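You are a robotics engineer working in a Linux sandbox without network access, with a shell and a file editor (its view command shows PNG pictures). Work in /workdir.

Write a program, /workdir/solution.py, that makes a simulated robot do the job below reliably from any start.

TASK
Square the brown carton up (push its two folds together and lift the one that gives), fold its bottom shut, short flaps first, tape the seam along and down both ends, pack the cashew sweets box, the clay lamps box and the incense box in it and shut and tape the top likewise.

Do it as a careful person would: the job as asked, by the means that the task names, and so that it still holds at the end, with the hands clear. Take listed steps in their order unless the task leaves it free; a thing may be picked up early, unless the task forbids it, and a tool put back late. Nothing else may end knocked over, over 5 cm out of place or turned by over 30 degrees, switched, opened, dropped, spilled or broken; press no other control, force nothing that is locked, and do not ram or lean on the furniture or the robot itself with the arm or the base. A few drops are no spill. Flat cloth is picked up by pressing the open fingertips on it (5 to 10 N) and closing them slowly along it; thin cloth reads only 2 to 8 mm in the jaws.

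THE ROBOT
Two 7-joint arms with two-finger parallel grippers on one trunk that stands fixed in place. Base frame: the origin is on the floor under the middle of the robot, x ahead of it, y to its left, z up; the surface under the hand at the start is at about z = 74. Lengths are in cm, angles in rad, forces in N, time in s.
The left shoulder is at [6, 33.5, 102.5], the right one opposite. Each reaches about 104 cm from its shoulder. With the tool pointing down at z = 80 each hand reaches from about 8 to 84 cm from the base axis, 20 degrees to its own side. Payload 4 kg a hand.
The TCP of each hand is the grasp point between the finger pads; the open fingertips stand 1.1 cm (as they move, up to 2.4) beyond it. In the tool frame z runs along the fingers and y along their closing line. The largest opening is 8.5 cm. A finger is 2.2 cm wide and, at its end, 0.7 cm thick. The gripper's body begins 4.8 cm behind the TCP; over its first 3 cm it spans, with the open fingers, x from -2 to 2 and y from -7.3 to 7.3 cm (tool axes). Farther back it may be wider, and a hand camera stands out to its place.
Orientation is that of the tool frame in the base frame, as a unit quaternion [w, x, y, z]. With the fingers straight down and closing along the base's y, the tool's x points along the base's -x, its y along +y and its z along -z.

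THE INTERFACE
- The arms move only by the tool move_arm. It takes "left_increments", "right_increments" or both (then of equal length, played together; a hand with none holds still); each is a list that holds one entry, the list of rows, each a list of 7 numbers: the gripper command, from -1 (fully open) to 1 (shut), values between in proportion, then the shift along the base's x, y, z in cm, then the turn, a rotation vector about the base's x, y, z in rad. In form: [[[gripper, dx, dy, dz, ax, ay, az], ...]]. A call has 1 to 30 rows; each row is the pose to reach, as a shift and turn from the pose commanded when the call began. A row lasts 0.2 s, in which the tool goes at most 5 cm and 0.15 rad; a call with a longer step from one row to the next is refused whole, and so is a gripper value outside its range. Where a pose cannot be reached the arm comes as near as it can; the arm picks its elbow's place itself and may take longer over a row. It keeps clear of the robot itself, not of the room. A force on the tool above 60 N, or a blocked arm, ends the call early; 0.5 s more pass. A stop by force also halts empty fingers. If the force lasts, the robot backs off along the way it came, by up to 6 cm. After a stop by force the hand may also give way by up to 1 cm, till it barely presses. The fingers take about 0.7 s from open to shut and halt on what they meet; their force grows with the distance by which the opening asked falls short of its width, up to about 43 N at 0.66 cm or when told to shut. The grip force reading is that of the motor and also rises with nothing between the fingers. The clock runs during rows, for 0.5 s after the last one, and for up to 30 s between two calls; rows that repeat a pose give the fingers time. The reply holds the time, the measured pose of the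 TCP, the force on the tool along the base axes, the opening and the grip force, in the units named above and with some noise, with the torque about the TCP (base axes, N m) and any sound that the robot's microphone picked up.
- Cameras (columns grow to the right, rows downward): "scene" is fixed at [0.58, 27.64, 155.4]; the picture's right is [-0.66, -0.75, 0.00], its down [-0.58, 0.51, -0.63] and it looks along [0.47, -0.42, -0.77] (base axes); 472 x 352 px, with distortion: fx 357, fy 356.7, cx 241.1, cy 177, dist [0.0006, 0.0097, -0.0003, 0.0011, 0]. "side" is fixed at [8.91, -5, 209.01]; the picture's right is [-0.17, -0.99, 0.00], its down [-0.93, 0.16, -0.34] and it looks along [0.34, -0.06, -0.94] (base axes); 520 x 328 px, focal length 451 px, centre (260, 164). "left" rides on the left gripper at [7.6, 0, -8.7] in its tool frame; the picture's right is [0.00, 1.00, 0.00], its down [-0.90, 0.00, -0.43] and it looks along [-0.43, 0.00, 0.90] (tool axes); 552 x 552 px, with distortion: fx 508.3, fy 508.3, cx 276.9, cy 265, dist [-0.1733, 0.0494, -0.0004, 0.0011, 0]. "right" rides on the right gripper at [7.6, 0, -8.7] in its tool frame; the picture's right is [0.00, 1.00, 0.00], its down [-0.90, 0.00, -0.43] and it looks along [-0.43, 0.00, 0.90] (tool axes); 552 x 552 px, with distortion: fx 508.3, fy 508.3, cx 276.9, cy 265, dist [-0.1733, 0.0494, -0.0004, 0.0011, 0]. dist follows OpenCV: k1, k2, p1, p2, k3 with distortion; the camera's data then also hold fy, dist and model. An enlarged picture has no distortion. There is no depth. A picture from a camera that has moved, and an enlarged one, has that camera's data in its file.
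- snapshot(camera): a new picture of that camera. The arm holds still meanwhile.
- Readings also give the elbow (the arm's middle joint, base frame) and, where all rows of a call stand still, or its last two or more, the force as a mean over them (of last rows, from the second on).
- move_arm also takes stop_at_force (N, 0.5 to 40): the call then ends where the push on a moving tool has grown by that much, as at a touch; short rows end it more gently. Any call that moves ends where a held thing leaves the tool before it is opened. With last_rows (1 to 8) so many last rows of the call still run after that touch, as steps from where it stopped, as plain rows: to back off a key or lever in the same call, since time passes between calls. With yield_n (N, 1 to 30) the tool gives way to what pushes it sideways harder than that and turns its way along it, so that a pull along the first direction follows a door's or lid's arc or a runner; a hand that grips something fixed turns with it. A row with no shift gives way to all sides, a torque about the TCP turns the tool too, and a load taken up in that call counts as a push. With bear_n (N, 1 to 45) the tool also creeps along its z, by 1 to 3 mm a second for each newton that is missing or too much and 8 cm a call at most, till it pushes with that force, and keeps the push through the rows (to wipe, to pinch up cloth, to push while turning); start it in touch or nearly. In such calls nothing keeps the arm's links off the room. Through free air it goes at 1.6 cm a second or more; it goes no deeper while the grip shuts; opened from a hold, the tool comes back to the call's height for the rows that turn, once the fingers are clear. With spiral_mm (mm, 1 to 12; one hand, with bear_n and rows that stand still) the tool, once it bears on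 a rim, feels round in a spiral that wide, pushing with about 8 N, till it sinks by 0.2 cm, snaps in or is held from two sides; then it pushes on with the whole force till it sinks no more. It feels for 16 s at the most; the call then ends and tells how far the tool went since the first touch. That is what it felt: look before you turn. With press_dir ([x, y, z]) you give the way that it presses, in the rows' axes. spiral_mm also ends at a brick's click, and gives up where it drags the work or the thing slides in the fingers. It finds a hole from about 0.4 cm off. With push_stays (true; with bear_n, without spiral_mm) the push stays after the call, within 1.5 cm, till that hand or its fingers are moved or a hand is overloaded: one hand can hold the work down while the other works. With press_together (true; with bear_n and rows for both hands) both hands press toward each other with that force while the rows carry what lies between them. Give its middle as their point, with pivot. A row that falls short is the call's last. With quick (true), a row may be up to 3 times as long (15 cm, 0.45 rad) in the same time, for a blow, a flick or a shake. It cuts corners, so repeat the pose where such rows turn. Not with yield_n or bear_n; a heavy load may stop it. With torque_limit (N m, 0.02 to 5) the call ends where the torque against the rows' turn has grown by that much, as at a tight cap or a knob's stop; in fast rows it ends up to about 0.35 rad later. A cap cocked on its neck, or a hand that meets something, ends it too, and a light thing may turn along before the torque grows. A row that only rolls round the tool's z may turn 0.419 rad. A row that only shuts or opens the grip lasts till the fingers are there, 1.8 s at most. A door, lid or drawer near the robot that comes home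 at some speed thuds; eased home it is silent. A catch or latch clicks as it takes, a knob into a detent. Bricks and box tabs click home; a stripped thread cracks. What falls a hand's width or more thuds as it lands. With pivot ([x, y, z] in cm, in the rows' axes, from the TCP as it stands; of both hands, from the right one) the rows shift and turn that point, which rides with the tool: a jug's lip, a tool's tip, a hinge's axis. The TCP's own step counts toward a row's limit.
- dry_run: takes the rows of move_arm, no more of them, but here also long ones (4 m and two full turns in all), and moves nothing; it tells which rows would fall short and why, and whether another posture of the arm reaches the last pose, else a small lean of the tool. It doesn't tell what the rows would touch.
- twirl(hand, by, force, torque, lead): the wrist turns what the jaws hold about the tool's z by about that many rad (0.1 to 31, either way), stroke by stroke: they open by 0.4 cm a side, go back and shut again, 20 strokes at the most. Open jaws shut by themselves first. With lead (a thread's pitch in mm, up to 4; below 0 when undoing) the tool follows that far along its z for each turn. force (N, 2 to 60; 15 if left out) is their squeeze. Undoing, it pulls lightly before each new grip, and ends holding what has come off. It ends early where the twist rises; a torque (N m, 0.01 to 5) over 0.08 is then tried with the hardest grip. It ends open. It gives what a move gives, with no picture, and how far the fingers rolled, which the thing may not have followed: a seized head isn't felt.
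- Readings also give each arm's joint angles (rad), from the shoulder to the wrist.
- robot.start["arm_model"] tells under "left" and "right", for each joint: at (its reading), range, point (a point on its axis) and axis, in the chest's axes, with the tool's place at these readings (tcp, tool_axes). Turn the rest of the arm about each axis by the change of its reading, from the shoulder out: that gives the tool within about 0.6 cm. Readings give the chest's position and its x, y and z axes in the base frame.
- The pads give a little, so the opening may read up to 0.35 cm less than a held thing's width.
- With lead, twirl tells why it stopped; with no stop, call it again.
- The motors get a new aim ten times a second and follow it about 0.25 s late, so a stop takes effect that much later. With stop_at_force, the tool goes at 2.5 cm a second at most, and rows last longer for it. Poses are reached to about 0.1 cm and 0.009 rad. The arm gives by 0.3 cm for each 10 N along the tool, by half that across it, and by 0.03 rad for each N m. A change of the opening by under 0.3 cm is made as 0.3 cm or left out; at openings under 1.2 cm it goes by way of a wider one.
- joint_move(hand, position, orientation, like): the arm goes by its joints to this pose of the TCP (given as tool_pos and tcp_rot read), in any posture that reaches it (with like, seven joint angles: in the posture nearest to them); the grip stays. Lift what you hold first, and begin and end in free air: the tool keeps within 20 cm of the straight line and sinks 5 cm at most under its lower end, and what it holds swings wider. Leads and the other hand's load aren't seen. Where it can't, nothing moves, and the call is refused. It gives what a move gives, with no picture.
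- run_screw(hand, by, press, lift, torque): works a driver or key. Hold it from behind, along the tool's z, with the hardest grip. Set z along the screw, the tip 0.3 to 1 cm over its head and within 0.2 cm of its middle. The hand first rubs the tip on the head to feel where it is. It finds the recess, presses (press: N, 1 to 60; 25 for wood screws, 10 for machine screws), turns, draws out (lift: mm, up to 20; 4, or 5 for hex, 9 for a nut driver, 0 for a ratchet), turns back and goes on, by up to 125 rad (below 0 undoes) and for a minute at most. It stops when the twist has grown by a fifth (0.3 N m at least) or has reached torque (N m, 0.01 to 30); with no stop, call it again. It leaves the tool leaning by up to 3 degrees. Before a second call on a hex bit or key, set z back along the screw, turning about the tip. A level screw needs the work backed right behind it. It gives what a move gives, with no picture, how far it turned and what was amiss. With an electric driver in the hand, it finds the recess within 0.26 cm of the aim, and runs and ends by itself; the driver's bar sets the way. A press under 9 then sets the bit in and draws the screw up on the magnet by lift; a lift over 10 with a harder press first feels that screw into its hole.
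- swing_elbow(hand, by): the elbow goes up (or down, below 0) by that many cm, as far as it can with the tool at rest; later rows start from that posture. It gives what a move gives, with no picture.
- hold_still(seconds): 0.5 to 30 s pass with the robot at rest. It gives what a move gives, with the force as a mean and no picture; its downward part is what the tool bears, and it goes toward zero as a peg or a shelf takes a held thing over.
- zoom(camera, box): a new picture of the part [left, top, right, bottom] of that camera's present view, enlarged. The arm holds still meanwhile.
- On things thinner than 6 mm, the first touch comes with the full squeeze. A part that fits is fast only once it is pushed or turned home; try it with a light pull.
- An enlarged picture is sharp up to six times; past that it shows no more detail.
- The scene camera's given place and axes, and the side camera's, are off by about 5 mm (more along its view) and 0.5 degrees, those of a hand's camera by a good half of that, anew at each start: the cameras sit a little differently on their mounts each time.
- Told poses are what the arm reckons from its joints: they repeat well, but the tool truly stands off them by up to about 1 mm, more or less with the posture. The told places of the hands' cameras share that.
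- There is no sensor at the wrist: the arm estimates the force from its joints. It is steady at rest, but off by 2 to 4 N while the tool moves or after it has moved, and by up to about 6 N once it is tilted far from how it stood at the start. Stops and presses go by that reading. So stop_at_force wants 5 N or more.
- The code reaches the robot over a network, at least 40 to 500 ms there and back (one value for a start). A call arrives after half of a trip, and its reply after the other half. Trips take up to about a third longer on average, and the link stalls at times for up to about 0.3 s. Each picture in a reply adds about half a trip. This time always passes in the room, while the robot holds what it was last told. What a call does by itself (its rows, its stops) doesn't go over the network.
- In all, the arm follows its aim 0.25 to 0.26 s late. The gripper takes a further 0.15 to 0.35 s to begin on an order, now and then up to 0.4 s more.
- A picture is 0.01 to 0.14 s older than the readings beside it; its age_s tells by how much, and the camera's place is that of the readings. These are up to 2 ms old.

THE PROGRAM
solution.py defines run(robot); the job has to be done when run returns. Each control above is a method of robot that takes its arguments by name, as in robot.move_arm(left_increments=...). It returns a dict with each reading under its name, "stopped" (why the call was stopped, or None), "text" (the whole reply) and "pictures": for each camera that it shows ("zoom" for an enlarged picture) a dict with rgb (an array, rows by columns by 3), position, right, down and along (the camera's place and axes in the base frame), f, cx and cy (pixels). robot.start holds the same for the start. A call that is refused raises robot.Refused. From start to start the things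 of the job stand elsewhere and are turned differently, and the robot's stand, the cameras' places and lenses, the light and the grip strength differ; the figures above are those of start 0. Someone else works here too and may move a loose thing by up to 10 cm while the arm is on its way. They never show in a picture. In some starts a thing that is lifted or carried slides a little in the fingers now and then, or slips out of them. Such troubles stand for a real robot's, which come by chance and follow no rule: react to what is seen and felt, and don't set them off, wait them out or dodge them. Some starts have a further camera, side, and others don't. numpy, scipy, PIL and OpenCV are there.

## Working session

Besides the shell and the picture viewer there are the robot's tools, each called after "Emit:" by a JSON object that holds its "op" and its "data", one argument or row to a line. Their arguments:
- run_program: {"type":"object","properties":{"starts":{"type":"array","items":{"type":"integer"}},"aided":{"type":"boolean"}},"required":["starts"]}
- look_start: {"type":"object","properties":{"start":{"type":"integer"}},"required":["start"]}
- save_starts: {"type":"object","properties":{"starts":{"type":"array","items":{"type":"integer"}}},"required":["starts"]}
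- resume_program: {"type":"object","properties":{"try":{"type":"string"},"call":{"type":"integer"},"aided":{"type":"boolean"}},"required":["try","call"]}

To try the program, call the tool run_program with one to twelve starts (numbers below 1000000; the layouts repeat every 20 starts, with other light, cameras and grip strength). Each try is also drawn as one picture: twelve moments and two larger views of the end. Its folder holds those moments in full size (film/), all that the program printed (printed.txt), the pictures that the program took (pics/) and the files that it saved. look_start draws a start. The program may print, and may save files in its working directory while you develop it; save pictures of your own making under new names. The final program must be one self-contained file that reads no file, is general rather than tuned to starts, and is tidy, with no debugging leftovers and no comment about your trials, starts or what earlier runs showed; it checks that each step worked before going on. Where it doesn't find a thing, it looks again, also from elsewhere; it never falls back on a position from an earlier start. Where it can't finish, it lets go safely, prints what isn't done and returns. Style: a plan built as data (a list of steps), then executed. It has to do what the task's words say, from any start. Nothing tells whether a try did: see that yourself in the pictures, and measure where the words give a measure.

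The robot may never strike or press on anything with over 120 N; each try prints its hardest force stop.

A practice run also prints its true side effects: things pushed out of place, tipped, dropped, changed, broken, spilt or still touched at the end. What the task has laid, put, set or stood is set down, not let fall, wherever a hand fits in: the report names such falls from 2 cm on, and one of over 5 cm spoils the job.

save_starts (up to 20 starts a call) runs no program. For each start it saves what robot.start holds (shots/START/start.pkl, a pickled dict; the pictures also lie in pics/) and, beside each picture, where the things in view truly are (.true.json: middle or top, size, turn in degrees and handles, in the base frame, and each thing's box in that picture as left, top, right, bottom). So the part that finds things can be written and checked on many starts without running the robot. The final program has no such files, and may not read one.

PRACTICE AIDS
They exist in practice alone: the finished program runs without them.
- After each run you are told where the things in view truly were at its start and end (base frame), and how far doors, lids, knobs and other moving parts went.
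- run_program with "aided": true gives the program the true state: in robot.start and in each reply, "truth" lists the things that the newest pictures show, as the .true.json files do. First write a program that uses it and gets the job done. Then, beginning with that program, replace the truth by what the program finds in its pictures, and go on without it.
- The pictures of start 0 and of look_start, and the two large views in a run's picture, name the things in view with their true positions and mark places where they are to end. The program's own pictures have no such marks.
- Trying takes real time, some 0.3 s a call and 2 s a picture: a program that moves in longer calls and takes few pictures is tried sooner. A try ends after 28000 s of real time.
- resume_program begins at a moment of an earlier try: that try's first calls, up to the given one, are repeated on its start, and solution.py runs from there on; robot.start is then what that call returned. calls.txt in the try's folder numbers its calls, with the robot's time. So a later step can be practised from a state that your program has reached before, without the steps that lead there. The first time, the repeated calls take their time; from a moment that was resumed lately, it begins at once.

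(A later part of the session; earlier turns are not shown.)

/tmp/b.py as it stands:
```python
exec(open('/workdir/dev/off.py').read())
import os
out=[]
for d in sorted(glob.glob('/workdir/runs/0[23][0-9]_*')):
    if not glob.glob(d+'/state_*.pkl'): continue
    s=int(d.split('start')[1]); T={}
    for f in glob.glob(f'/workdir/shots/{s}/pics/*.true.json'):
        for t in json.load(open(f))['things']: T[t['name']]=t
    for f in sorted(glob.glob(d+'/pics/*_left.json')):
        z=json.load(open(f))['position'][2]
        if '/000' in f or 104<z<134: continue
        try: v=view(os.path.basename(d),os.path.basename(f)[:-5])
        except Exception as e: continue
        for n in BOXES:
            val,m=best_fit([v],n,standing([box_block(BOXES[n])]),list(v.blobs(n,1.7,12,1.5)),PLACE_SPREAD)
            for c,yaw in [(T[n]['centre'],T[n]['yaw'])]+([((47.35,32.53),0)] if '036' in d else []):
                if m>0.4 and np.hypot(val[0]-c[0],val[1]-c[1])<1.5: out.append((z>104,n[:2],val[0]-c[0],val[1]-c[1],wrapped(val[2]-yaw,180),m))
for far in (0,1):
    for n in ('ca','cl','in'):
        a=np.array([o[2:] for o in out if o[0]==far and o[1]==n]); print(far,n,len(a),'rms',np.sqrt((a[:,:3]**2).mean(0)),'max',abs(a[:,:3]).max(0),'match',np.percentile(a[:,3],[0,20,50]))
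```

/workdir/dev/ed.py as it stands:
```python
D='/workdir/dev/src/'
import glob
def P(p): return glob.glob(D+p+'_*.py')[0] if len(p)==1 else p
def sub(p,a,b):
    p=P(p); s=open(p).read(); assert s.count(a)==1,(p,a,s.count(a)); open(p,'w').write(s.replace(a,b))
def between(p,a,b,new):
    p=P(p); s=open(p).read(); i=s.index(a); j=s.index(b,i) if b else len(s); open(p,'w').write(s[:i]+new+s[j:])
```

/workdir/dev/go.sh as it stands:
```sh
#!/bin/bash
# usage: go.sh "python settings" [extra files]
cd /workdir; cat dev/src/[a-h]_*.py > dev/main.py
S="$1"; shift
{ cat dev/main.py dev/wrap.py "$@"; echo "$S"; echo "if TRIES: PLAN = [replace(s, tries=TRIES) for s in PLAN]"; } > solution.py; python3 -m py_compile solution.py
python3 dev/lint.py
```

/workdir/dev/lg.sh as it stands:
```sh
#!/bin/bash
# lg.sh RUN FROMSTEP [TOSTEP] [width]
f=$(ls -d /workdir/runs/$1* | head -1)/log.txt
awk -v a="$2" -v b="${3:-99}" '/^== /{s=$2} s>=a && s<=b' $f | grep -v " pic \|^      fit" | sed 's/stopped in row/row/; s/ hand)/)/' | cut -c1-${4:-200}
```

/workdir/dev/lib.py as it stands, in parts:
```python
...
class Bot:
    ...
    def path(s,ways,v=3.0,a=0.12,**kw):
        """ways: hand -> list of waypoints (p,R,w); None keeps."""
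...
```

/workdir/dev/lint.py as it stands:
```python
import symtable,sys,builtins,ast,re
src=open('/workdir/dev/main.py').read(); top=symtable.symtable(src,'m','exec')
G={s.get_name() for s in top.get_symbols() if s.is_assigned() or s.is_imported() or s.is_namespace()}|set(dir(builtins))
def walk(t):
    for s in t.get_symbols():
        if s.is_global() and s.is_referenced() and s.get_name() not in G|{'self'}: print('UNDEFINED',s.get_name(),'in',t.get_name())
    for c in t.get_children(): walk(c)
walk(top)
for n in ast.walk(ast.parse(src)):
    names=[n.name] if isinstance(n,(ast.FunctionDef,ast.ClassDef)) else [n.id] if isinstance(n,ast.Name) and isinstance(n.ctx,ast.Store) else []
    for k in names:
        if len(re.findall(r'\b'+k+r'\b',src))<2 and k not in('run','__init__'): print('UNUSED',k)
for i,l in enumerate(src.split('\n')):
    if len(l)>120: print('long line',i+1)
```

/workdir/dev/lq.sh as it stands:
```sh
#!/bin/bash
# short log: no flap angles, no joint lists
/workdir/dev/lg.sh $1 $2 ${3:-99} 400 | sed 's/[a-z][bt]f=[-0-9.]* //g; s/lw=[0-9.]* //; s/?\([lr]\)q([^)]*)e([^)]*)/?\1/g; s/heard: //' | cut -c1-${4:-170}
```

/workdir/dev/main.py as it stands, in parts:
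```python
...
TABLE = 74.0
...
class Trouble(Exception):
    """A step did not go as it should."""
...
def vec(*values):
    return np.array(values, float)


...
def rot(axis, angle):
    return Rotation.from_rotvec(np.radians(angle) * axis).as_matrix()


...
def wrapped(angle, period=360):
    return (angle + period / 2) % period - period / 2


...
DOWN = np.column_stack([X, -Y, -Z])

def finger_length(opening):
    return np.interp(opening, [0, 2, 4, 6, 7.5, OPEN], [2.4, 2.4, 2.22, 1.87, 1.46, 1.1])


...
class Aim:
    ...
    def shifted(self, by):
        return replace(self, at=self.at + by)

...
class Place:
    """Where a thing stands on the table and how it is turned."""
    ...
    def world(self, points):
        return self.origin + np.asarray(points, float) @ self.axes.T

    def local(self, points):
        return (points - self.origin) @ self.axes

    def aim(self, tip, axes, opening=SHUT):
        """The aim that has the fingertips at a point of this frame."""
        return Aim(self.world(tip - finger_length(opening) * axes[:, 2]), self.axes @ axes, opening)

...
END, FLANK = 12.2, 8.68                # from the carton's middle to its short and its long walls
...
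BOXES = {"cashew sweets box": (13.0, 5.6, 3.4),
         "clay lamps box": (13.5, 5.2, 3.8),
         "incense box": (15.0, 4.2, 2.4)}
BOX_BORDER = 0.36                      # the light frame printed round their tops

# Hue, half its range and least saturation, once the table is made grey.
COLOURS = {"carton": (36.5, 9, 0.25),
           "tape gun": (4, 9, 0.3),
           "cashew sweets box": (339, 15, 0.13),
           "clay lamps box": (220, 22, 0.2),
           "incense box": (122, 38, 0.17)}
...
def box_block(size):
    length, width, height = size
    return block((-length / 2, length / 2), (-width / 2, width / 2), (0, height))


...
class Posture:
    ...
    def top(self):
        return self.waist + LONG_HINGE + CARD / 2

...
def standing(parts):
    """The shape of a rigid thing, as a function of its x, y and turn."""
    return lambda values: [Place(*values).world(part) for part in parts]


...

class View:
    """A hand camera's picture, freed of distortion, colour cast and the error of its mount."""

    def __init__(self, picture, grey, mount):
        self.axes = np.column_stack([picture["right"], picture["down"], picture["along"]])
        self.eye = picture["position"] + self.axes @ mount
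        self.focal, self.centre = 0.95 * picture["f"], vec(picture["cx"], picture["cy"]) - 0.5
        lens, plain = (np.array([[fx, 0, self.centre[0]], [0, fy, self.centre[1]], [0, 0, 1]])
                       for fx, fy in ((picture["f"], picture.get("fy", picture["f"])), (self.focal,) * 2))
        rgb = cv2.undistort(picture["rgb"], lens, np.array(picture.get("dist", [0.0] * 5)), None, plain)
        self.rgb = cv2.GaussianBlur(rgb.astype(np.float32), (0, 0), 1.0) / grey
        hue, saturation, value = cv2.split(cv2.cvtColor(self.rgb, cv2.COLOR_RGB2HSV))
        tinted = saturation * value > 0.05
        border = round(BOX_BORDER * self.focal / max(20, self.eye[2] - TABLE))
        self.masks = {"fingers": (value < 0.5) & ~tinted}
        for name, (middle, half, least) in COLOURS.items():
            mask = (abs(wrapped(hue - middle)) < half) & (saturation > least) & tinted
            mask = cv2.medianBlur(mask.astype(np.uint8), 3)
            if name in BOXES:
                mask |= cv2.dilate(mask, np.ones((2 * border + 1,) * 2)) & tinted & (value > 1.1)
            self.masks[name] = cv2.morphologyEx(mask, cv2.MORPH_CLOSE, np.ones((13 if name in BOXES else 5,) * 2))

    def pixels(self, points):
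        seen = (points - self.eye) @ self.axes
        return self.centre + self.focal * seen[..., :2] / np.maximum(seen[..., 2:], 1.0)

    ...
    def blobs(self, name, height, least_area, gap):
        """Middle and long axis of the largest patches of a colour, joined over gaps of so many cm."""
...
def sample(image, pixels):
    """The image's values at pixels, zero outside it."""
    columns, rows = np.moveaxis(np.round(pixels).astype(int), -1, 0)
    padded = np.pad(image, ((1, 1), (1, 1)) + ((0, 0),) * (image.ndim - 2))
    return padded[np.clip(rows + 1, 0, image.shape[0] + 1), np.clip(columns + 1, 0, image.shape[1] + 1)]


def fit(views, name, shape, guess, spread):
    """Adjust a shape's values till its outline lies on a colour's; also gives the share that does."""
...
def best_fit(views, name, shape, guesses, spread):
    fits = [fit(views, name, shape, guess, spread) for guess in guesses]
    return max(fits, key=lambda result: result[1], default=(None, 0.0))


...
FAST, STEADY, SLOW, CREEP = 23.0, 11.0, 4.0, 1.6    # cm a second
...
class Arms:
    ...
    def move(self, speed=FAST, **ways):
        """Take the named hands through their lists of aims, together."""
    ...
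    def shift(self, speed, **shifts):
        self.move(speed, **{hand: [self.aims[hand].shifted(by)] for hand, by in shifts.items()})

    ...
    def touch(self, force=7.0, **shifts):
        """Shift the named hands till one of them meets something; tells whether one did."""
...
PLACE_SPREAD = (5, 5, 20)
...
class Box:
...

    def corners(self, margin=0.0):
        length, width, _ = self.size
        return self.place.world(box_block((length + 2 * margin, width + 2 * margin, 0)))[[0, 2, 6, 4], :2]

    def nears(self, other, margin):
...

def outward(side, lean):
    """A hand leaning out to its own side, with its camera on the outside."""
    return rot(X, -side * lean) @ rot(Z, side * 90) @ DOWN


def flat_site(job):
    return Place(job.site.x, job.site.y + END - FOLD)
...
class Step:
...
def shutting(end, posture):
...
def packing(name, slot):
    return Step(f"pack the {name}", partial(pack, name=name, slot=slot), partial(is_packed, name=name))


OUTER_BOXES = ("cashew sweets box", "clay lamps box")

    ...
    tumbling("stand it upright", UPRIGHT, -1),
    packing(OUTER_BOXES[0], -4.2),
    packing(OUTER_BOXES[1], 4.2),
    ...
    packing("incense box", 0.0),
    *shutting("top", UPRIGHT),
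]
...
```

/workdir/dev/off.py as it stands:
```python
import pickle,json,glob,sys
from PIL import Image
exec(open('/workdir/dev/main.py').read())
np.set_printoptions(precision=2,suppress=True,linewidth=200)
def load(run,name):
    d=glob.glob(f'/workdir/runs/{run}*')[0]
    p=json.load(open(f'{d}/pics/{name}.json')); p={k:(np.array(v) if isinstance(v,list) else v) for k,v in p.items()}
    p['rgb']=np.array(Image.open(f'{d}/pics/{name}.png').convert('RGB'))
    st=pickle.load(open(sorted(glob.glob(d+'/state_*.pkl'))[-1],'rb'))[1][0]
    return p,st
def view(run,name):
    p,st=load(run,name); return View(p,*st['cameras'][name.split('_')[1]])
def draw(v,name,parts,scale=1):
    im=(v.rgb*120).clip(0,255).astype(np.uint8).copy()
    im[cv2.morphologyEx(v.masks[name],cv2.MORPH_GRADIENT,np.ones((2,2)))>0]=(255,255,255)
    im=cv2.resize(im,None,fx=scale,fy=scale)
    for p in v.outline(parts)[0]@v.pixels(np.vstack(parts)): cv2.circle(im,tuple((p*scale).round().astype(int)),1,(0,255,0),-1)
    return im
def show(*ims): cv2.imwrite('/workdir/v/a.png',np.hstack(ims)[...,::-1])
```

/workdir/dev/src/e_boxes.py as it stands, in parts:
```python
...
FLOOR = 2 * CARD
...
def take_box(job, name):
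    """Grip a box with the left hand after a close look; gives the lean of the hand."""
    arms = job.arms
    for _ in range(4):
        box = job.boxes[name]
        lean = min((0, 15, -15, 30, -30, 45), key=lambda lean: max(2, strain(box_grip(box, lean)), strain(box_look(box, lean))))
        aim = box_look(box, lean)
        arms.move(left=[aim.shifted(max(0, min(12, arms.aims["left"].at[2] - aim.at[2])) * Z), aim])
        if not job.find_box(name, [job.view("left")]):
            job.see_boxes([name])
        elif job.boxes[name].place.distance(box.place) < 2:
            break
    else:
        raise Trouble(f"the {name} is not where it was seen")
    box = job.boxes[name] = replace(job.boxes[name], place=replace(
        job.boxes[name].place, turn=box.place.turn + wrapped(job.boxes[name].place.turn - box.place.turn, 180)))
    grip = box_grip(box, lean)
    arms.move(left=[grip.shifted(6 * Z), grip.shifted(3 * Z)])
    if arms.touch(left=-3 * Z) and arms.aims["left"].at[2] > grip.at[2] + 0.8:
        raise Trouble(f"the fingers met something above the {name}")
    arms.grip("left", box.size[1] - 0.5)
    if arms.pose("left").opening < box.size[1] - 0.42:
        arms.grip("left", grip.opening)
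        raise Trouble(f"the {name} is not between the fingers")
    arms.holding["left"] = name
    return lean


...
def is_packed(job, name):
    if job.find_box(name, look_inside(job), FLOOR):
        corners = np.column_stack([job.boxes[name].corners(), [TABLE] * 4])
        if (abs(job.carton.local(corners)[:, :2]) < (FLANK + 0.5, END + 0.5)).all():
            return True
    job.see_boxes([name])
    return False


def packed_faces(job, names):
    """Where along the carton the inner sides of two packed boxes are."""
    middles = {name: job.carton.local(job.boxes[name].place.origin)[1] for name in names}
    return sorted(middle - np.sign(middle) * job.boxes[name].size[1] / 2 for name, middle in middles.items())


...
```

```bash
cd /workdir; python3 - <<'E'
import sys; sys.path.insert(0,'/workdir/dev')
from ed import *
between('b','''        border = round(''','    def pixels','''        self.masks = {"fingers": (value < 0.5) & ~tinted}
        for name, (middle, half, least) in COLOURS.items():
            mask = (abs(wrapped(hue - middle)) < half) & (saturation > least) & tinted
            mask = closed(cv2.medianBlur(mask.astype(np.uint8), 3), 5)
            self.masks[name] = with_print(mask, tinted) if name in BOXES else mask

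''')
sub('b','''class View:''','''def closed(mask, size):
    return cv2.morphologyEx(mask, cv2.MORPH_CLOSE, np.ones((size, size)))


def with_print(mask, tinted):
    """A box's colour, with its lettering and the light frame that is printed round its top."""
    body = closed(cv2.morphologyEx(mask, cv2.MORPH_OPEN, np.ones((3, 3))), 21)
    frame = round(FRAME_SHARE * cv2.distanceTransform(body, cv2.DIST_L2, 3).max())
    grown = cv2.dilate(body, cv2.getStructuringElement(cv2.MORPH_ELLIPSE, (2 * frame + 1,) * 2))
    return closed(mask | grown & tinted, 13)


class View:''')
sub('a','''BOX_BORDER = 0.36                      # the light frame printed round their tops
''','''FRAME_SHARE = 0.15                     # of a top's width, taken by its printed frame
''')
between('e','def packed_faces','','''def inner_face(job, name):
    """How far from the carton's middle a packed box begins."""
    return abs(job.carton.local(job.boxes[name].footprint())[:, 1]).min()


def slide_aside(job, name):
    """Push a packed box to the right end of the carton, where the open hand would not fit."""
    arms, axes = job.arms, rot(Y, -5) @ DOWN
    start, end = (job.carton.aim(vec(-0.8, y, FLOOR + 1.4), axes)
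                  for y in (2.2 - inner_face(job, name), job.boxes[name].size[1] + 1.3 - END))
    arms.move(left=[start.shifted(21 * Z)] * 3)
    arms.move(STEADY, left=[start.shifted(4 * Z)])
    if arms.touch(8.0, left=-4 * Z):
        raise Trouble(f"the fingers do not go down beside the {name}")
    arms.move(SLOW, left=[end, end.shifted(job.carton.axes[:, 1])])
    arms.shift(STEADY, left=21 * Z)


def is_aside(job, name):
    return is_packed(job, name) and inner_face(job, name) > 5.0


''')
sub('e','''        corners = np.column_stack([job.boxes[name].corners(), [TABLE] * 4])
        if (abs(job.carton.local(corners)[:, :2]) < (FLANK + 0.5, END + 0.5)).all():''','''        if (abs(job.carton.local(job.boxes[name].footprint())[:, :2]) < (FLANK + 0.8, END + 0.8)).all():''')
sub('d','''    def corners(self, margin=0.0):
        length, width, _ = self.size
        return self.place.world(box_block((length + 2 * margin, width + 2 * margin, 0)))[[0, 2, 6, 4], :2]
''','''    def footprint(self, margin=0.0):
        length, width, _ = self.size
        return self.place.world(box_block((length + 2 * margin, width + 2 * margin, 0)))[[0, 2, 6, 4]]

    def corners(self, margin=0.0):
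        return self.footprint(margin)[:, :2]
''')
between('h','OUTER_BOXES =','PLAN =','')
between('h','    packing(OUTER_BOXES[0]','    *shutting("top"','''    packing("cashew sweets box", -4.2),
    Step("slide it aside", partial(slide_aside, name="cashew sweets box"), partial(is_aside, name="cashew sweets box")),
    packing("clay lamps box", 4.6),
    packing("incense box", -1.8),
''')
E
dev/go.sh "RESUME=('038_start8',223); FILM=(18,21); TRIES=1"; python3 /tmp/b.py; ls runs/038_start8/pics | grep png | tr '\n' ' '; cat > /tmp/a.py <<'E'
exec(open('/workdir/dev/off.py').read())
ims=[]
import os
for f in sorted(glob.glob('/workdir/runs/038_start8/pics/*left.png'))[-2:]:
  v=view('038_start8',os.path.basename(f)[:-4])
  for n in list(BOXES)[:2]:
    sh=standing([box_block(BOXES[n])+0.7*Z]); val,m=best_fit([v],n,sh,list(v.blobs(n,2.4,12,1.5)),PLACE_SPREAD); print(n,val,m)
    ims.append(draw(v,n,sh(val),2)[320:750,330:760])
show(*ims)
E
python3 /tmp/a.py
```

```text
long line 174
long line 734
long line 779
0 ca 16 rms [0.09 0.08 0.54] max [0.17 0.18 1.1 ] match [0.83 0.96 0.99]
0 cl 11 rms [0.31 0.09 0.4 ] max [0.77 0.21 0.6 ] match [0.81 0.99 1.  ]
0 in 8 rms [0.04 0.08 0.52] max [0.07 0.18 0.78] match [0.86 0.87 0.94]
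1 ca 28 rms [0.25 0.33 0.92] max [0.39 0.55 3.06] match [0.58 0.91 1.  ]
1 cl 16 rms [0.14 0.23 0.63] max [0.24 0.29 1.09] match [0.8 1.  1. ]
1 in 28 rms [0.19 0.35 6.05] max [ 0.42  1.02 22.6 ] match [1. 1. 1.]
253_right.png 257_left.png 268_left.png 271_left.png 281_left.png 289_left.png 290_scene.png cashew sweets box [ 51.4  -13.9  179.78] 0.9107142857142857
clay lamps box [ 51.43  -5.39 179.27] 0.5636363636363636
cashew sweets box [  51.43  -15.25 -176.38] 0.8545454545454545
clay lamps box [ 51.53  -3.01 171.02] 0.7090909090909091
```

View /workdir/v/a.png

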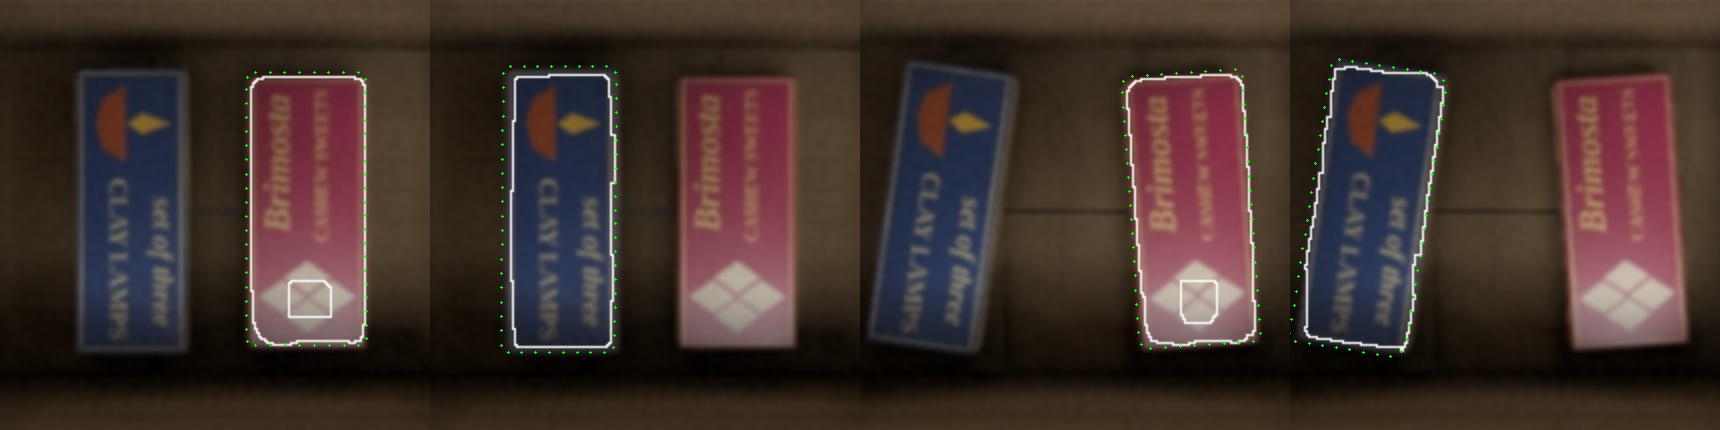

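```bash
cd /workdir; python3 - <<'E'
import sys; sys.path.insert(0,'/workdir/dev')
from ed import *
sub('b','with_print(mask, tinted) if','with_print(mask, off_table) if')
sub('b','def with_print(mask, tinted):','def with_print(mask, off_table):')
sub('b','grown & tinted','grown & off_table')
sub('b','''        self.masks = {"fingers"''','''        off_table = closed(cv2.medianBlur(np.uint8(saturation > 0.16), 5), 11)
        self.masks = {"fingers"''')
E
dev/go.sh "RESUME=('038_start8',223); FILM=(18,21); TRIES=1"; python3 /tmp/b.py; python3 /tmp/a.py
```

```text
long line 174
long line 735
long line 780
0 ca 18 rms [0.09 0.08 0.47] max [0.15 0.22 0.95] match [0.87 0.98 1.  ]
0 cl 11 rms [0.28 0.18 0.46] max [0.7  0.39 0.8 ] match [0.66 0.71 0.87]
0 in 8 rms [0.03 0.08 0.35] max [0.05 0.16 0.64] match [0.84 0.85 0.94]
1 ca 28 rms [0.2 0.3 0.6] max [0.32 0.43 1.27] match [0.51 0.94 1.  ]
1 cl 16 rms [0.11 0.26 0.56] max [0.21 0.33 1.22] match [0.87 0.98 1.  ]
1 in 28 rms [0.15 0.34 6.04] max [ 0.44  1.   22.64] match [1. 1. 1.]
cashew sweets box [ 51.43 -13.9  179.83] 0.9285714285714286
clay lamps box [ 51.39  -5.48 179.62] 0.9298245614035088
cashew sweets box [  51.42  -15.25 -176.42] 0.8909090909090909
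clay lamps box [ 51.64  -3.06 171.97] 1.0
```

Emit:
{"op": "resume_program", "data": {
  "try": "038_start8",
  "call": 223,
  "aided": true
}}

```text
start 8: the program ran to its end; ended at 469 s after 10 calls; force stops 0; side effects: none; picture: runs/039_start8/film.png
truly, at the start (base frame, cm): brown carton middle [57.7, -19.6, 74.2], turned -78.0 degrees; cashew sweets box middle [45.3, 2.2, 75.7], turned -39.0 degrees; brown carton inside top [53.3, -20.6, 82.8], turned -78.0 degrees; clay lamps box middle [48.7, 17.5, 75.9], turned 151.0 degrees; incense box middle [67.1, 9.6, 75.2], turned -179.0 degrees; brown carton back bottom flap middle [52.2, -38.3, 75.2], turned to 0.0 degrees (shut 90.0, open 0.0); brown carton back wall middle [61.3, -36.2, 75.2], turned to 178.0 degrees (shut 90.0, open 0.0); brown carton right bottom flap middle [53.3, -41.6, 74.5], turned to -0.0 degrees (shut 90.0, open 0.0); brown carton right wall middle [62.1, -39.7, 74.5], turned to 2.0 degrees (shut 90.0, open 0.0); brown carton front bottom flap middle [48.5, -21.7, 74.2], turned to 0.0 degrees (shut 90.0, open 0.0); brown carton left bottom flap middle [48.1, -18.2, 74.9], turned to 0.0 degrees (shut 90.0, open 0.0); brown carton left wall middle [56.9, -16.2, 74.9], turned to 2.0 degrees (shut 90.0, open 0.0); brown carton back top flap middle [70.5, -34.2, 75.2], turned to 0.0 degrees (shut 90.0, open 0.0); brown carton right top flap middle [70.9, -37.7, 74.5], turned to -0.0 degrees (shut 90.0, open 0.0); brown carton front top flap middle [66.8, -17.6, 74.2], turned to 0.0 degrees (shut 90.0, open 0.0); brown carton left top flap middle [65.7, -14.3, 74.9], turned to 0.0 degrees (shut 90.0, open 0.0)
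truly, at the end (base frame, cm): brown carton middle [60.2, -11.7, 79.2], turned -90.0 degrees; cashew sweets box middle [52.2, -18.9, 76.4], turned 20.0 degrees; brown carton inside top [51.6, -11.7, 74.8], turned -90.0 degrees; clay lamps box middle [49.1, 22.0, 75.9], turned -180.0 degrees; incense box middle [68.4, 20.5, 75.2], turned 180.0 degrees; brown carton right top flap middle [51.7, -23.9, 88.2], turned to -0.0 degrees (shut 90.0, open 0.0); brown carton left top flap middle [51.4, 0.5, 88.2], turned to 0.0 degrees (shut 90.0, open 0.0); brown carton back top flap middle [42.9, -11.7, 88.6], turned to 0.7 degrees (shut 90.0, open 0.0); brown carton front top flap middle [60.2, -11.7, 88.6], turned to 1.0 degrees (shut 90.0, open 0.0); brown carton right wall middle [51.6, -23.9, 79.2], turned to 90.2 degrees (shut 90.0, open 0.0)
truly, parts that move: brown carton back bottom flap turns from 90 (shut) to 0 (open) degrees: 0 at the start, 0 to 90.2 on the way, 90.2 at the end; brown carton back wall turns from 90 (shut) to 0 (open) degrees: 178 at the start, 89.8 to 178 on the way, 89.8 at the end; brown carton right bottom flap turns from 90 (shut) to 0 (open) degrees: -0 at the start, -0 to 89.9 on the way, 89.9 at the end; brown carton right wall turns from 90 (shut) to 0 (open) degrees: 2 at the start, 2 to 90.2 on the way, 90.2 at the end; brown carton front bottom flap turns from 90 (shut) to 0 (open) degrees: 0 at the start, 0 to 90.2 on the way, 90.2 at the end; brown carton left bottom flap turns from 90 (shut) to 0 (open) degrees: 0 at the start, 0 to 89.9 on the way, 89.9 at the end; brown carton left wall turns from 90 (shut) to 0 (open) degrees: 2 at the start, 2 to 90.2 on the way, 90.2 at the end; brown carton back top flap turns from 90 (shut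) to 0 (open) degrees: 0 at the start, 0 to 0.7 on the way, 0.7 at the end
FAILED step 15 slide it aside at call 233, 468.6 s
```

```bash
cd /workdir; python3 - <<'E'
import sys; sys.path.insert(0,'/workdir/dev')
from ed import *
sub('b','np.uint8(saturation > 0.16), 5), 11)','np.uint8(saturation * (value + 0.15) > 0.1), 5), 11)')
between('e','    arms, axes = job.arms, rot(Y, -5) @ DOWN','    arms.move(left=[start.shifted(21','''    arms = job.arms
    start, end = (job.carton.aim(vec(0, y, FLOOR + 1.4), outward(1, 0), 4.0)
                  for y in (2.2 - inner_face(job, name), job.boxes[name].size[1] + 1.6 - END))
''')
sub('f','''def outward(side, lean):
    """A hand leaning out to its own side, with its camera on the outside."""
    return rot(X, -side * lean) @ rot(Z, side * 90) @ DOWN


''','')
sub('a','''def finger_length(''','''def outward(side, lean):
    """A hand leaning out to its own side, with its camera on the outside."""
    return rot(X, -side * lean) @ rot(Z, side * 90) @ DOWN


def finger_length(''')
E
dev/go.sh "RESUME=('038_start8',223); FILM=(18,21); TRIES=1"; python3 /tmp/b.py; python3 /tmp/a.py
```

```text
long line 179
long line 740
long line 785
0 ca 18 rms [0.09 0.09 0.52] max [0.16 0.26 1.02] match [0.96 0.99 1.  ]
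0 cl 11 rms [0.31 0.13 0.61] max [0.78 0.25 1.1 ] match [0.7  0.72 0.92]
0 in 8 rms [0.04 0.08 0.42] max [0.05 0.15 0.67] match [0.85 0.87 0.94]
1 ca 28 rms [0.22 0.31 0.83] max [0.34 0.48 2.77] match [0.56 0.94 0.99]
1 cl 16 rms [0.15 0.25 0.47] max [0.24 0.32 1.06] match [0.85 1.   1.  ]
1 in 28 rms [0.17 0.35 6.03] max [ 0.46  1.01 22.59] match [1. 1. 1.]
cashew sweets box [ 51.4  -13.9  179.78] 0.9107142857142857
clay lamps box [ 51.39  -5.48 179.62] 0.9298245614035088
cashew sweets box [  51.43  -15.25 -176.38] 0.8545454545454545
clay lamps box [ 51.64  -3.06 171.97] 1.0
```

Emit:
{"op": "resume_program", "data": {
  "try": "038_start8",
  "call": 223,
  "aided": true
}}

```text
start 8: the program ran to its end; ended at 520 s after 31 calls; force stops 0; side effects: none; picture: runs/040_start8/film.png
truly, at the start (base frame, cm): brown carton middle [57.7, -19.6, 74.2], turned -78.0 degrees; cashew sweets box middle [45.3, 2.2, 75.7], turned -39.0 degrees; brown carton inside top [53.3, -20.6, 82.8], turned -78.0 degrees; clay lamps box middle [48.7, 17.5, 75.9], turned 151.0 degrees; incense box middle [67.1, 9.6, 75.2], turned -179.0 degrees; brown carton back bottom flap middle [52.2, -38.3, 75.2], turned to 0.0 degrees (shut 90.0, open 0.0); brown carton back wall middle [61.3, -36.2, 75.2], turned to 178.0 degrees (shut 90.0, open 0.0); brown carton right bottom flap middle [53.3, -41.6, 74.5], turned to -0.0 degrees (shut 90.0, open 0.0); brown carton right wall middle [62.1, -39.7, 74.5], turned to 2.0 degrees (shut 90.0, open 0.0); brown carton front bottom flap middle [48.5, -21.7, 74.2], turned to 0.0 degrees (shut 90.0, open 0.0); brown carton left bottom flap middle [48.1, -18.2, 74.9], turned to 0.0 degrees (shut 90.0, open 0.0);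 brown carton left wall middle [56.9, -16.2, 74.9], turned to 2.0 degrees (shut 90.0, open 0.0); brown carton back top flap middle [70.5, -34.2, 75.2], turned to 0.0 degrees (shut 90.0, open 0.0); brown carton right top flap middle [70.9, -37.7, 74.5], turned to -0.0 degrees (shut 90.0, open 0.0); brown carton front top flap middle [66.8, -17.6, 74.2], turned to 0.0 degrees (shut 90.0, open 0.0); brown carton left top flap middle [65.7, -14.3, 74.9], turned to 0.0 degrees (shut 90.0, open 0.0)
truly, at the end (base frame, cm): brown carton middle [60.1, -10.1, 79.2], turned -90.0 degrees; cashew sweets box middle [51.3, -18.7, 76.4], turned 0.0 degrees; brown carton inside top [51.5, -10.1, 74.8], turned -90.0 degrees; clay lamps box middle [51.6, -5.2, 76.6], turned 180.0 degrees; incense box middle [63.9, 16.3, 75.2], turned 177.0 degrees; brown carton right top flap middle [51.4, -22.2, 88.2], turned to -0.0 degrees (shut 90.0, open 0.0); brown carton left top flap middle [51.5, 2.1, 88.2], turned to 0.0 degrees (shut 90.0, open 0.0); brown carton back top flap middle [42.8, -10.0, 88.6], turned to 0.7 degrees (shut 90.0, open 0.0)
truly, parts that move: brown carton back bottom flap turns from 90 (shut) to 0 (open) degrees: 0 at the start, 0 to 90.2 on the way, 90.2 at the end; brown carton back wall turns from 90 (shut) to 0 (open) degrees: 178 at the start, 89.8 to 178 on the way, 89.8 at the end; brown carton right bottom flap turns from 90 (shut) to 0 (open) degrees: -0 at the start, -0 to 89.9 on the way, 89.9 at the end; brown carton right wall turns from 90 (shut) to 0 (open) degrees: 2 at the start, 2 to 90.2 on the way, 90.2 at the end; brown carton front bottom flap turns from 90 (shut) to 0 (open) degrees: 0 at the start, 0 to 90.2 on the way, 90.2 at the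 end; brown carton left bottom flap turns from 90 (shut) to 0 (open) degrees: 0 at the start, 0 to 89.9 on the way, 89.9 at the end; brown carton left wall turns from 90 (shut) to 0 (open) degrees: 2 at the start, 2 to 90.2 on the way, 90.2 at the end; brown carton back top flap turns from 90 (shut) to 0 (open) degrees: 0 at the start, 0 to 0.7 on the way, 0.7 at the end
pack the incense box: the fingers met something above the incense box
FAILED step 17 pack the incense box at call 254, 519.6 s
```

```bash
cd /workdir; dev/lq.sh 040_start8 17; ls runs/040_start8 | grep state
```

```text
== 17 pack the incense box
244 504s pack:806 R(50.7,-36.9,119.7)F(2,1,-0)w8.5 | C(60.1,-10.1,79.2)-90,90
245 508s take_box:742 L(67.8,20.6,91.8)F(1,0,0)w8.5 | C(60.1,-10.1,79.2)-90,90
   seen find_box incense box True (68.4,20.7,-0.4)(15.0, 4.2, 2.4) err(0.05,0.15,-0.4)
247 510s take_box:752 L(65.8,20.6,79.8)F(1,-1,-1)w6.0 | C(60.1,-10.1,79.2)-90,90
248 511s take_box:753 L(65.9,20.5,78.5)F(1,-0,1)w6.0 | C(60.1,-10.1,79.2)-90,90 ! row 5 (left): TOUCH
249 515s back_off:1285 L(64.7,20.6,106.0)F(2,1,-1)w6.0 R(49.2,-39.3,122.5)F(2,-1,-0)w8.5 | C(60.1,-10.1,79.2)-90,90
250 517s views_from:593 L(48.2,-9.9,112.8)F(1,-0,-0)w8.5 | C(60.1,-10.1,79.2)-90,90
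   seen find_box incense box True (63.7,16.1,-3.9)(15.0, 4.2, 2.4) err(-0.17,-0.16,-0.9)
252 520s views_from:593 L(48.8,16.1,124.8)F(1,-1,0)w8.5 |  C(60.1,-10.1,79.2)-90,90
   seen find_box incense box True (63.8,16.5,-3.7)(15.0, 4.2, 2.4) err(-0.14,0.24,-0.7)
state_231.pkl
state_243.pkl
```

```bash
cd /workdir; dev/go.sh "RESUME=('040_start8',243); FILM=(18,21)"
```

```text
long line 179
long line 740
long line 785
```

Emit:
{"op": "resume_program", "data": {
  "try": "040_start8",
  "call": 243,
  "aided": true
}}

```text
start 8: the program ran to its end; ended at 781 s after 155 calls; force stops 0; side effects: none; picture: runs/041_start8/film.png
truly, at the start (base frame, cm): brown carton middle [57.7, -19.6, 74.2], turned -78.0 degrees; cashew sweets box middle [45.3, 2.2, 75.7], turned -39.0 degrees; brown carton inside top [53.3, -20.6, 82.8], turned -78.0 degrees; clay lamps box middle [48.7, 17.5, 75.9], turned 151.0 degrees; incense box middle [67.1, 9.6, 75.2], turned -179.0 degrees; brown carton back bottom flap middle [52.2, -38.3, 75.2], turned to 0.0 degrees (shut 90.0, open 0.0); brown carton back wall middle [61.3, -36.2, 75.2], turned to 178.0 degrees (shut 90.0, open 0.0); brown carton right bottom flap middle [53.3, -41.6, 74.5], turned to -0.0 degrees (shut 90.0, open 0.0); brown carton right wall middle [62.1, -39.7, 74.5], turned to 2.0 degrees (shut 90.0, open 0.0); brown carton front bottom flap middle [48.5, -21.7, 74.2], turned to 0.0 degrees (shut 90.0, open 0.0); brown carton left bottom flap middle [48.1, -18.2, 74.9], turned to 0.0 degrees (shut 90.0, open 0.0); brown carton left wall middle [56.9, -16.2, 74.9], turned to 2.0 degrees (shut 90.0, open 0.0); brown carton back top flap middle [70.5, -34.2, 75.2], turned to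 0.0 degrees (shut 90.0, open 0.0); brown carton right top flap middle [70.9, -37.7, 74.5], turned to -0.0 degrees (shut 90.0, open 0.0); brown carton front top flap middle [66.8, -17.6, 74.2], turned to 0.0 degrees (shut 90.0, open 0.0); brown carton left top flap middle [65.7, -14.3, 74.9], turned to 0.0 degrees (shut 90.0, open 0.0)
truly, at the end (base frame, cm): brown carton middle [60.1, -10.6, 79.2], turned -93.0 degrees; cashew sweets box middle [50.9, -18.8, 76.4], turned -2.0 degrees; brown carton inside top [51.4, -10.2, 74.8], turned -93.0 degrees; clay lamps box middle [51.7, -5.2, 76.6], turned 177.0 degrees; incense box middle [51.3, -11.7, 75.7], turned 178.0 degrees; brown carton right top flap middle [51.1, -18.0, 83.9], turned to 90.0 degrees (shut 90.0, open 0.0); brown carton left top flap middle [51.7, -2.3, 83.9], turned to 90.0 degrees (shut 90.0, open 0.0); brown carton right wall middle [50.9, -22.3, 79.2], turned to 90.1 degrees (shut 90.0, open 0.0); brown carton left wall middle [51.9, 2.0, 79.2], turned to 90.1 degrees (shut 90.0, open 0.0); brown carton back top flap middle [47.0, -9.9, 84.3], turned to 90.2 degrees (shut 90.0, open 0.0); brown carton front top flap middle [55.8, -10.4, 84.3], turned to 90.2 degrees (shut 90.0, open 0.0); brown carton right bottom flap middle [51.1, -18.0, 74.5], turned to 89.7 degrees (shut 90.0, open 0.0); brown carton back wall middle [42.7, -9.7, 79.2], turned to 89.9 degrees (shut 90.0, open 0.0); red tape gun middle [59.0, -60.3, 76.9], turned 11.0 degrees; brown carton back bottom flap middle [47.0, -9.9, 74.2], turned to 90.0 degrees (shut 90.0, open 0.0); brown carton front bottom flap middle [55.8, -10.4, 74.2], turned to 90.0 degrees (shut 90.0, open 0.0)
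truly, parts that move: brown carton back bottom flap turns from 90 (shut) to 0 (open) degrees: 0 at the start, 0 to 90.2 on the way, 90 at the end; brown carton back wall turns from 90 (shut) to 0 (open) degrees: 178 at the start, 89.8 to 178 on the way, 89.9 at the end; brown carton right bottom flap turns from 90 (shut) to 0 (open) degrees: -0 at the start, -0 to 89.9 on the way, 89.7 at the end; brown carton right wall turns from 90 (shut) to 0 (open) degrees: 2 at the start, 2 to 90.2 on the way, 90.1 at the end; brown carton front bottom flap turns from 90 (shut) to 0 (open) degrees: 0 at the start, 0 to 90.2 on the way, 90 at the end; brown carton left bottom flap turns from 90 (shut) to 0 (open) degrees: 0 at the start, 0 to 89.9 on the way, 89.7 at the end; brown carton left wall turns from 90 (shut) to 0 (open) degrees: 2 at the start, 2 to 90.2 on the way, 90.1 at the end; brown carton back top flap turns from 90 (shut) to 0 (open) degrees: 0 at the start, 0 to 90.3 on the way, 90.2 at the end
pack the incense box: the fingers met something above the incense box
done to step 24, call 398, 780.4 s
```

```bash
cd /workdir; dev/lg.sh 041_start8 18 18 400 | sed 's/[a-z]bf=[-0-9.]* //g; s/lw=[0-9.]* //; s/?\([lr]\)q([^)]*)e([^)]*)/?\1/g' | cut -c1-170; dev/lq.sh 041_start8 21 24 | grep "roll\|seen\|OFF\|press_"
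```

```text
== 18 fold the top flaps, short ones first
266 555s fold_flaps:1023 L(49.6,0.3,91.0)F(0,0,1)w8.5 R(51.3,-26.3,91.5)F(0,1,-0)w0.0 | C(60.1,-10.1,79.2)-90,90
268 559s fold_flaps:1026 L(49.6,-9.9,85.9)F(-1,6,5)w8.5 R(51.4,-17.8,86.1)F(1,-1,5)w0.0 | ltf=86.4 rtf=96.9 C(60.2,-10.0,79.2)-90,90
270 561s fold_flaps:1028 L(49.7,-9.9,85.6)F(-2,7,14)w8.5 | btf=1.6 ltf=88.7 rtf=96.9 C(60.2,-10.0,79.2)-90,90
272 564s fold_flaps:1029 L(49.7,-10.0,85.6)F(-1,7,14)w8.5 R(60.0,-20.9,90.5)F(-0,1,0)w4.0 | btf=1.9 ltf=88.8 rtf=88 C(60.2,-10.0,79.2)-90,90
274 570s fold_flaps:1030 L(49.7,-10.0,85.6)F(-1,7,15)w8.5 R(60.1,-20.8,90.5)F(3,1,-1)w0.4 | btf=2 ftf=2.1 ltf=88.8 rtf=88 C(60.2,-10.0,79.2)-90,90
276 574s fold_flaps:1031 L(49.6,-10.1,85.6)F(-1,5,13)w8.6 R(54.5,-21.0,86.8)F(6,1,4)w0.4 | btf=2.1 ftf=66.3 ltf=88.8 rtf=88.5 C(60.1,-10.2,79.2)-90,90 ?r
278 577s fold_flaps:1032 L(48.1,-9.8,90.6)F(1,0,-1)w8.5 | ftf=66.4 ltf=88.3 rtf=88.5 C(60.1,-10.3,79.2)-90,90 ?r
280 582s fold_flaps:1033 L(39.8,-10.6,92.7)F(-1,1,1)w0.0 | ftf=66.8 ltf=88.3 rtf=88.5 C(60.1,-10.3,79.2)-90,90 ?r
282 586s fold_flaps:1034 L(49.0,-10.7,87.5)F(-4,-2,6)w0.0 R(54.6,-21.1,86.7)F(6,-4,3)w0.4 | btf=86 ftf=67.5 ltf=89.5 rtf=89.5 C(60.7,-10.6,79.2)-93,90 ?r
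284 587s press_down:990 L(49.1,-10.7,87.1)F(-4,-1,7)w0.0 R(54.6,-21.1,86.7)F(6,-4,3)w0.4 | btf=90 ftf=67.5 ltf=89.7 rtf=89.7 C(60.7,-10.6,79.2)-93,90 ?r
286 588s press_down:995 L(49.1,-10.7,87.1)F(-5,-0,11)w0.0 R(54.6,-21.1,86.7)F(6,-4,2)w0.4 | btf=90.3 ftf=67.5 ltf=90 rtf=90 C(60.7,-10.6,79.2)-93,90 ?r
288 592s fold_flaps:1036 L(49.1,-10.7,87.1)F(-5,-0,11)w0.0 R(55.4,-26.7,90.9)F(1,1,-0)w2.0 | btf=90.3 ftf=38.7 ltf=90 rtf=90 C(60.7,-10.6,79.2)-93,90 ?r
290 593s elbow:498 L(49.1,-10.7,87.1)F(-5,-0,11)w0.0 R(55.4,-26.6,90.9)F(1,2,1)w2.0 | btf=90.3 ftf=38.7 ltf=90 rtf=90 C(60.7,-10.6,79.2)-93,90 e(34,-54,126) ?r
291 596s fold_flaps:1037 L(49.1,-10.7,87.1)F(-5,-1,11)w0.0 R(59.7,-20.2,92.9)F(-1,0,-1)w0.0 | btf=90.3 ftf=38.7 ltf=90 rtf=90 C(60.7,-10.6,79.2)-93,90
293 600s fold_flaps:1038 L(49.1,-10.7,87.1)F(-5,-1,11)w0.0 R(53.6,-20.1,87.2)F(4,1,4)w0.0 | btf=90.3 ftf=89.7 ltf=90 rtf=90 C(60.7,-10.6,79.2)-93,90
295 605s wait:448 L(49.1,-10.7,87.1)F(-5,-1,11)w0.0 | btf=90.3 ftf=89.9 ltf=90 rtf=90 C(60.7,-10.6,79.2)-93,90
296 607s fold_flaps:1040 L(45.0,-7.5,97.5)F(0,-1,-0)w0.0 R(57.6,-23.1,97.5)F(0,2,-2)w0.0 | btf=51.8 ftf=50.1 ltf=87.6 rtf=87.5 C(60.7,-10.6,79.2)-93,90
298 611s views_from:593 L(50.5,5.3,118.2)F(-2,-1,1)w8.5 R(50.5,-25.1,118.3)F(1,0,-1)w8.5 | btf=51.8 ftf=50.1 ltf=87.6 rtf=87.5 C(60.7,-10.6,79.2)-93,90
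   seen see_carton (52.0,-10.0,-2.7) skew 0.0 folds (90,88,51,52)
   done 18 at call 301
   seen see_carton (49.2,-21.9,-62.1) skew 0.2 folds (81,86,50,52)
322 652s press_down:990 L(44.4,-24.4,86.0)F(0,-1,11)w8.6 R(44.5,-48.9,107.2)F(1,0,-6)w2.2 | C(53.4,-29.7,79.2)-152,90 ?r
324 653s press_down:995 L(44.4,-24.3,85.9)F(-1,2,18)w8.7 | C(53.4,-29.7,79.2)-152,90 ?r
326 655s press_down:995 L(44.4,-24.2,85.8)F(-2,4,23)w8.7 | C(53.4,-29.7,79.2)-152,90 ?r
331 661s roll:1168 L(44.4,-24.2,85.8)F(-2,4,23)w8.7 R(60.9,-16.4,98.0)F(4,4,-4)w2.2 | C(53.4,-29.7,79.2)-152,90 ! rip
333 668s roll:1168 L(44.4,-24.2,85.8)F(-2,4,23)w8.7 R(58.8,-17.4,105.1)F(1,4,4)w2.2 | C(53.4,-29.7,79.2)-152,90 ! snap, rip, rip, rip
335 673s roll:1168 L(44.4,-24.2,85.8)F(-2,4,23)w8.7 R(52.5,-20.7,105.1)F(1,2,3)w2.2 | C(53.4,-29.7,79.2)-152,90 ! rip, rip, rip, rip
344 684s press_down:990 L(46.3,-16.5,86.0)F(0,1,9)w8.6 | C(53.4,-29.7,79.2)-152,90
346 685s press_down:995 L(46.3,-16.5,86.0)F(-2,6,20)w8.6 R(52.5,-20.6,105.1)F(1,0,-6)w2.2 | C(53.4,-29.7,79.2)-152,90
348 687s press_down:995 L(46.3,-16.5,86.0)F(-3,7,23)w8.6 R(52.5,-20.6,105.2)F(1,0,-6)w2.2 | C(53.4,-29.7,79.2)-152,90
350 694s roll:1168 L(46.3,-16.5,86.0)F(-2,6,23)w8.6 R(43.3,-25.7,104.2)F(1,2,4)w2.2 | C(53.4,-29.7,79.2)-152,90 ! rip, rip
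352 701s roll:1168 L(46.3,-16.5,86.0)F(-2,6,23)w8.6 R(34.2,-30.5,101.7)F(2,1,3)w2.2 | C(53.4,-29.7,79.2)-152,90 ! rip, rip, rip
354 707s roll:1168 L(46.3,-16.5,86.0)F(-2,7,22)w8.6 R(26.8,-34.4,99.6)F(-2,-1,-1)w2.2 | C(53.4,-29.7,79.2)-152,90 ! rip, rip
356 711s roll:1168 L(46.4,-16.5,86.0)F(-1,5,22)w8.6 R(26.6,-34.6,97.4)F(-7,-4,-2)w2.2 | C(53.5,-29.7,79.2)-152,90 ! rip
358 716s roll:1168 L(46.8,-16.5,86.0)F(2,2,19)w8.6 R(27.1,-34.3,92.8)F(-8,-5,-2)w2.2 | C(53.9,-29.6,79.2)-151,90 ?r ! rip, rip, snap, rip
360 718s roll:1168 L(46.8,-16.5,86.0)F(2,2,19)w8.6 R(28.5,-33.5,94.9)F(-2,-1,-4)w2.2 | C(53.9,-29.6,79.2)-151,90 ! rip
362 720s roll:1168 L(46.8,-16.5,86.0)F(2,2,19)w8.6 R(29.5,-33.0,95.7)F(-3,-1,-5)w2.2 | C(53.9,-29.6,79.2)-151,90 ! snap
364 722s roll:1168 L(46.8,-16.5,86.0)F(2,2,19)w8.6 R(25.5,-35.0,101.3)F(0,-1,-4)w2.2 | C(53.9,-29.6,79.2)-152,90
   seen see_carton (49.8,-21.8,-61.5) skew 0.3 folds (81,82,80,79)
   seen tape [0.54 0.54 0.55 0.56 0.61 0.64 0.71 0.72 0.78 0.8  0.81 0.83]
   seen find_gun True (59.0,-60.1,11.4) err(0.00,0.15,0.4)
   seen see_carton (51.4,-9.9,-2.6) skew 0.1 folds (90,90,90,90)
   seen tape [0.63 0.62 0.61]
   seen tape [0.8  0.77 0.76]
```

```bash
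cd /workdir; F=$(ls runs/041_start8/pics/*{left,right}.png | sort | tail -2); echo $F; cat > /tmp/a.py <<E
exec(open('/workdir/dev/off.py').read())
import os
ims=[]
for f,side in zip("""$F""".split(),(1,-1)):
    v=view('041_start8',os.path.basename(f)[:-4]); c=Place(51.4,-10.2,-3)
    xs=np.arange(-10,10,.025); zs=np.arange(12,-1,-.025)
    P=c.world(np.stack(np.broadcast_arrays(xs[None],side*12.4,zs[:,None]),-1))
    im=(sample(v.rgb,v.pixels(P))*140).clip(0,255).astype(np.uint8).copy()
    for z in range(0,12): cv2.line(im,(0,int((12-z)*40)),(30 if z%5 else 60,int((12-z)*40)),(0,255,0))
    ims.append(im)
show(*ims)
E
python3 /tmp/a.py
```

```text
runs/041_start8/pics/450_left.png runs/041_start8/pics/451_right.png
```

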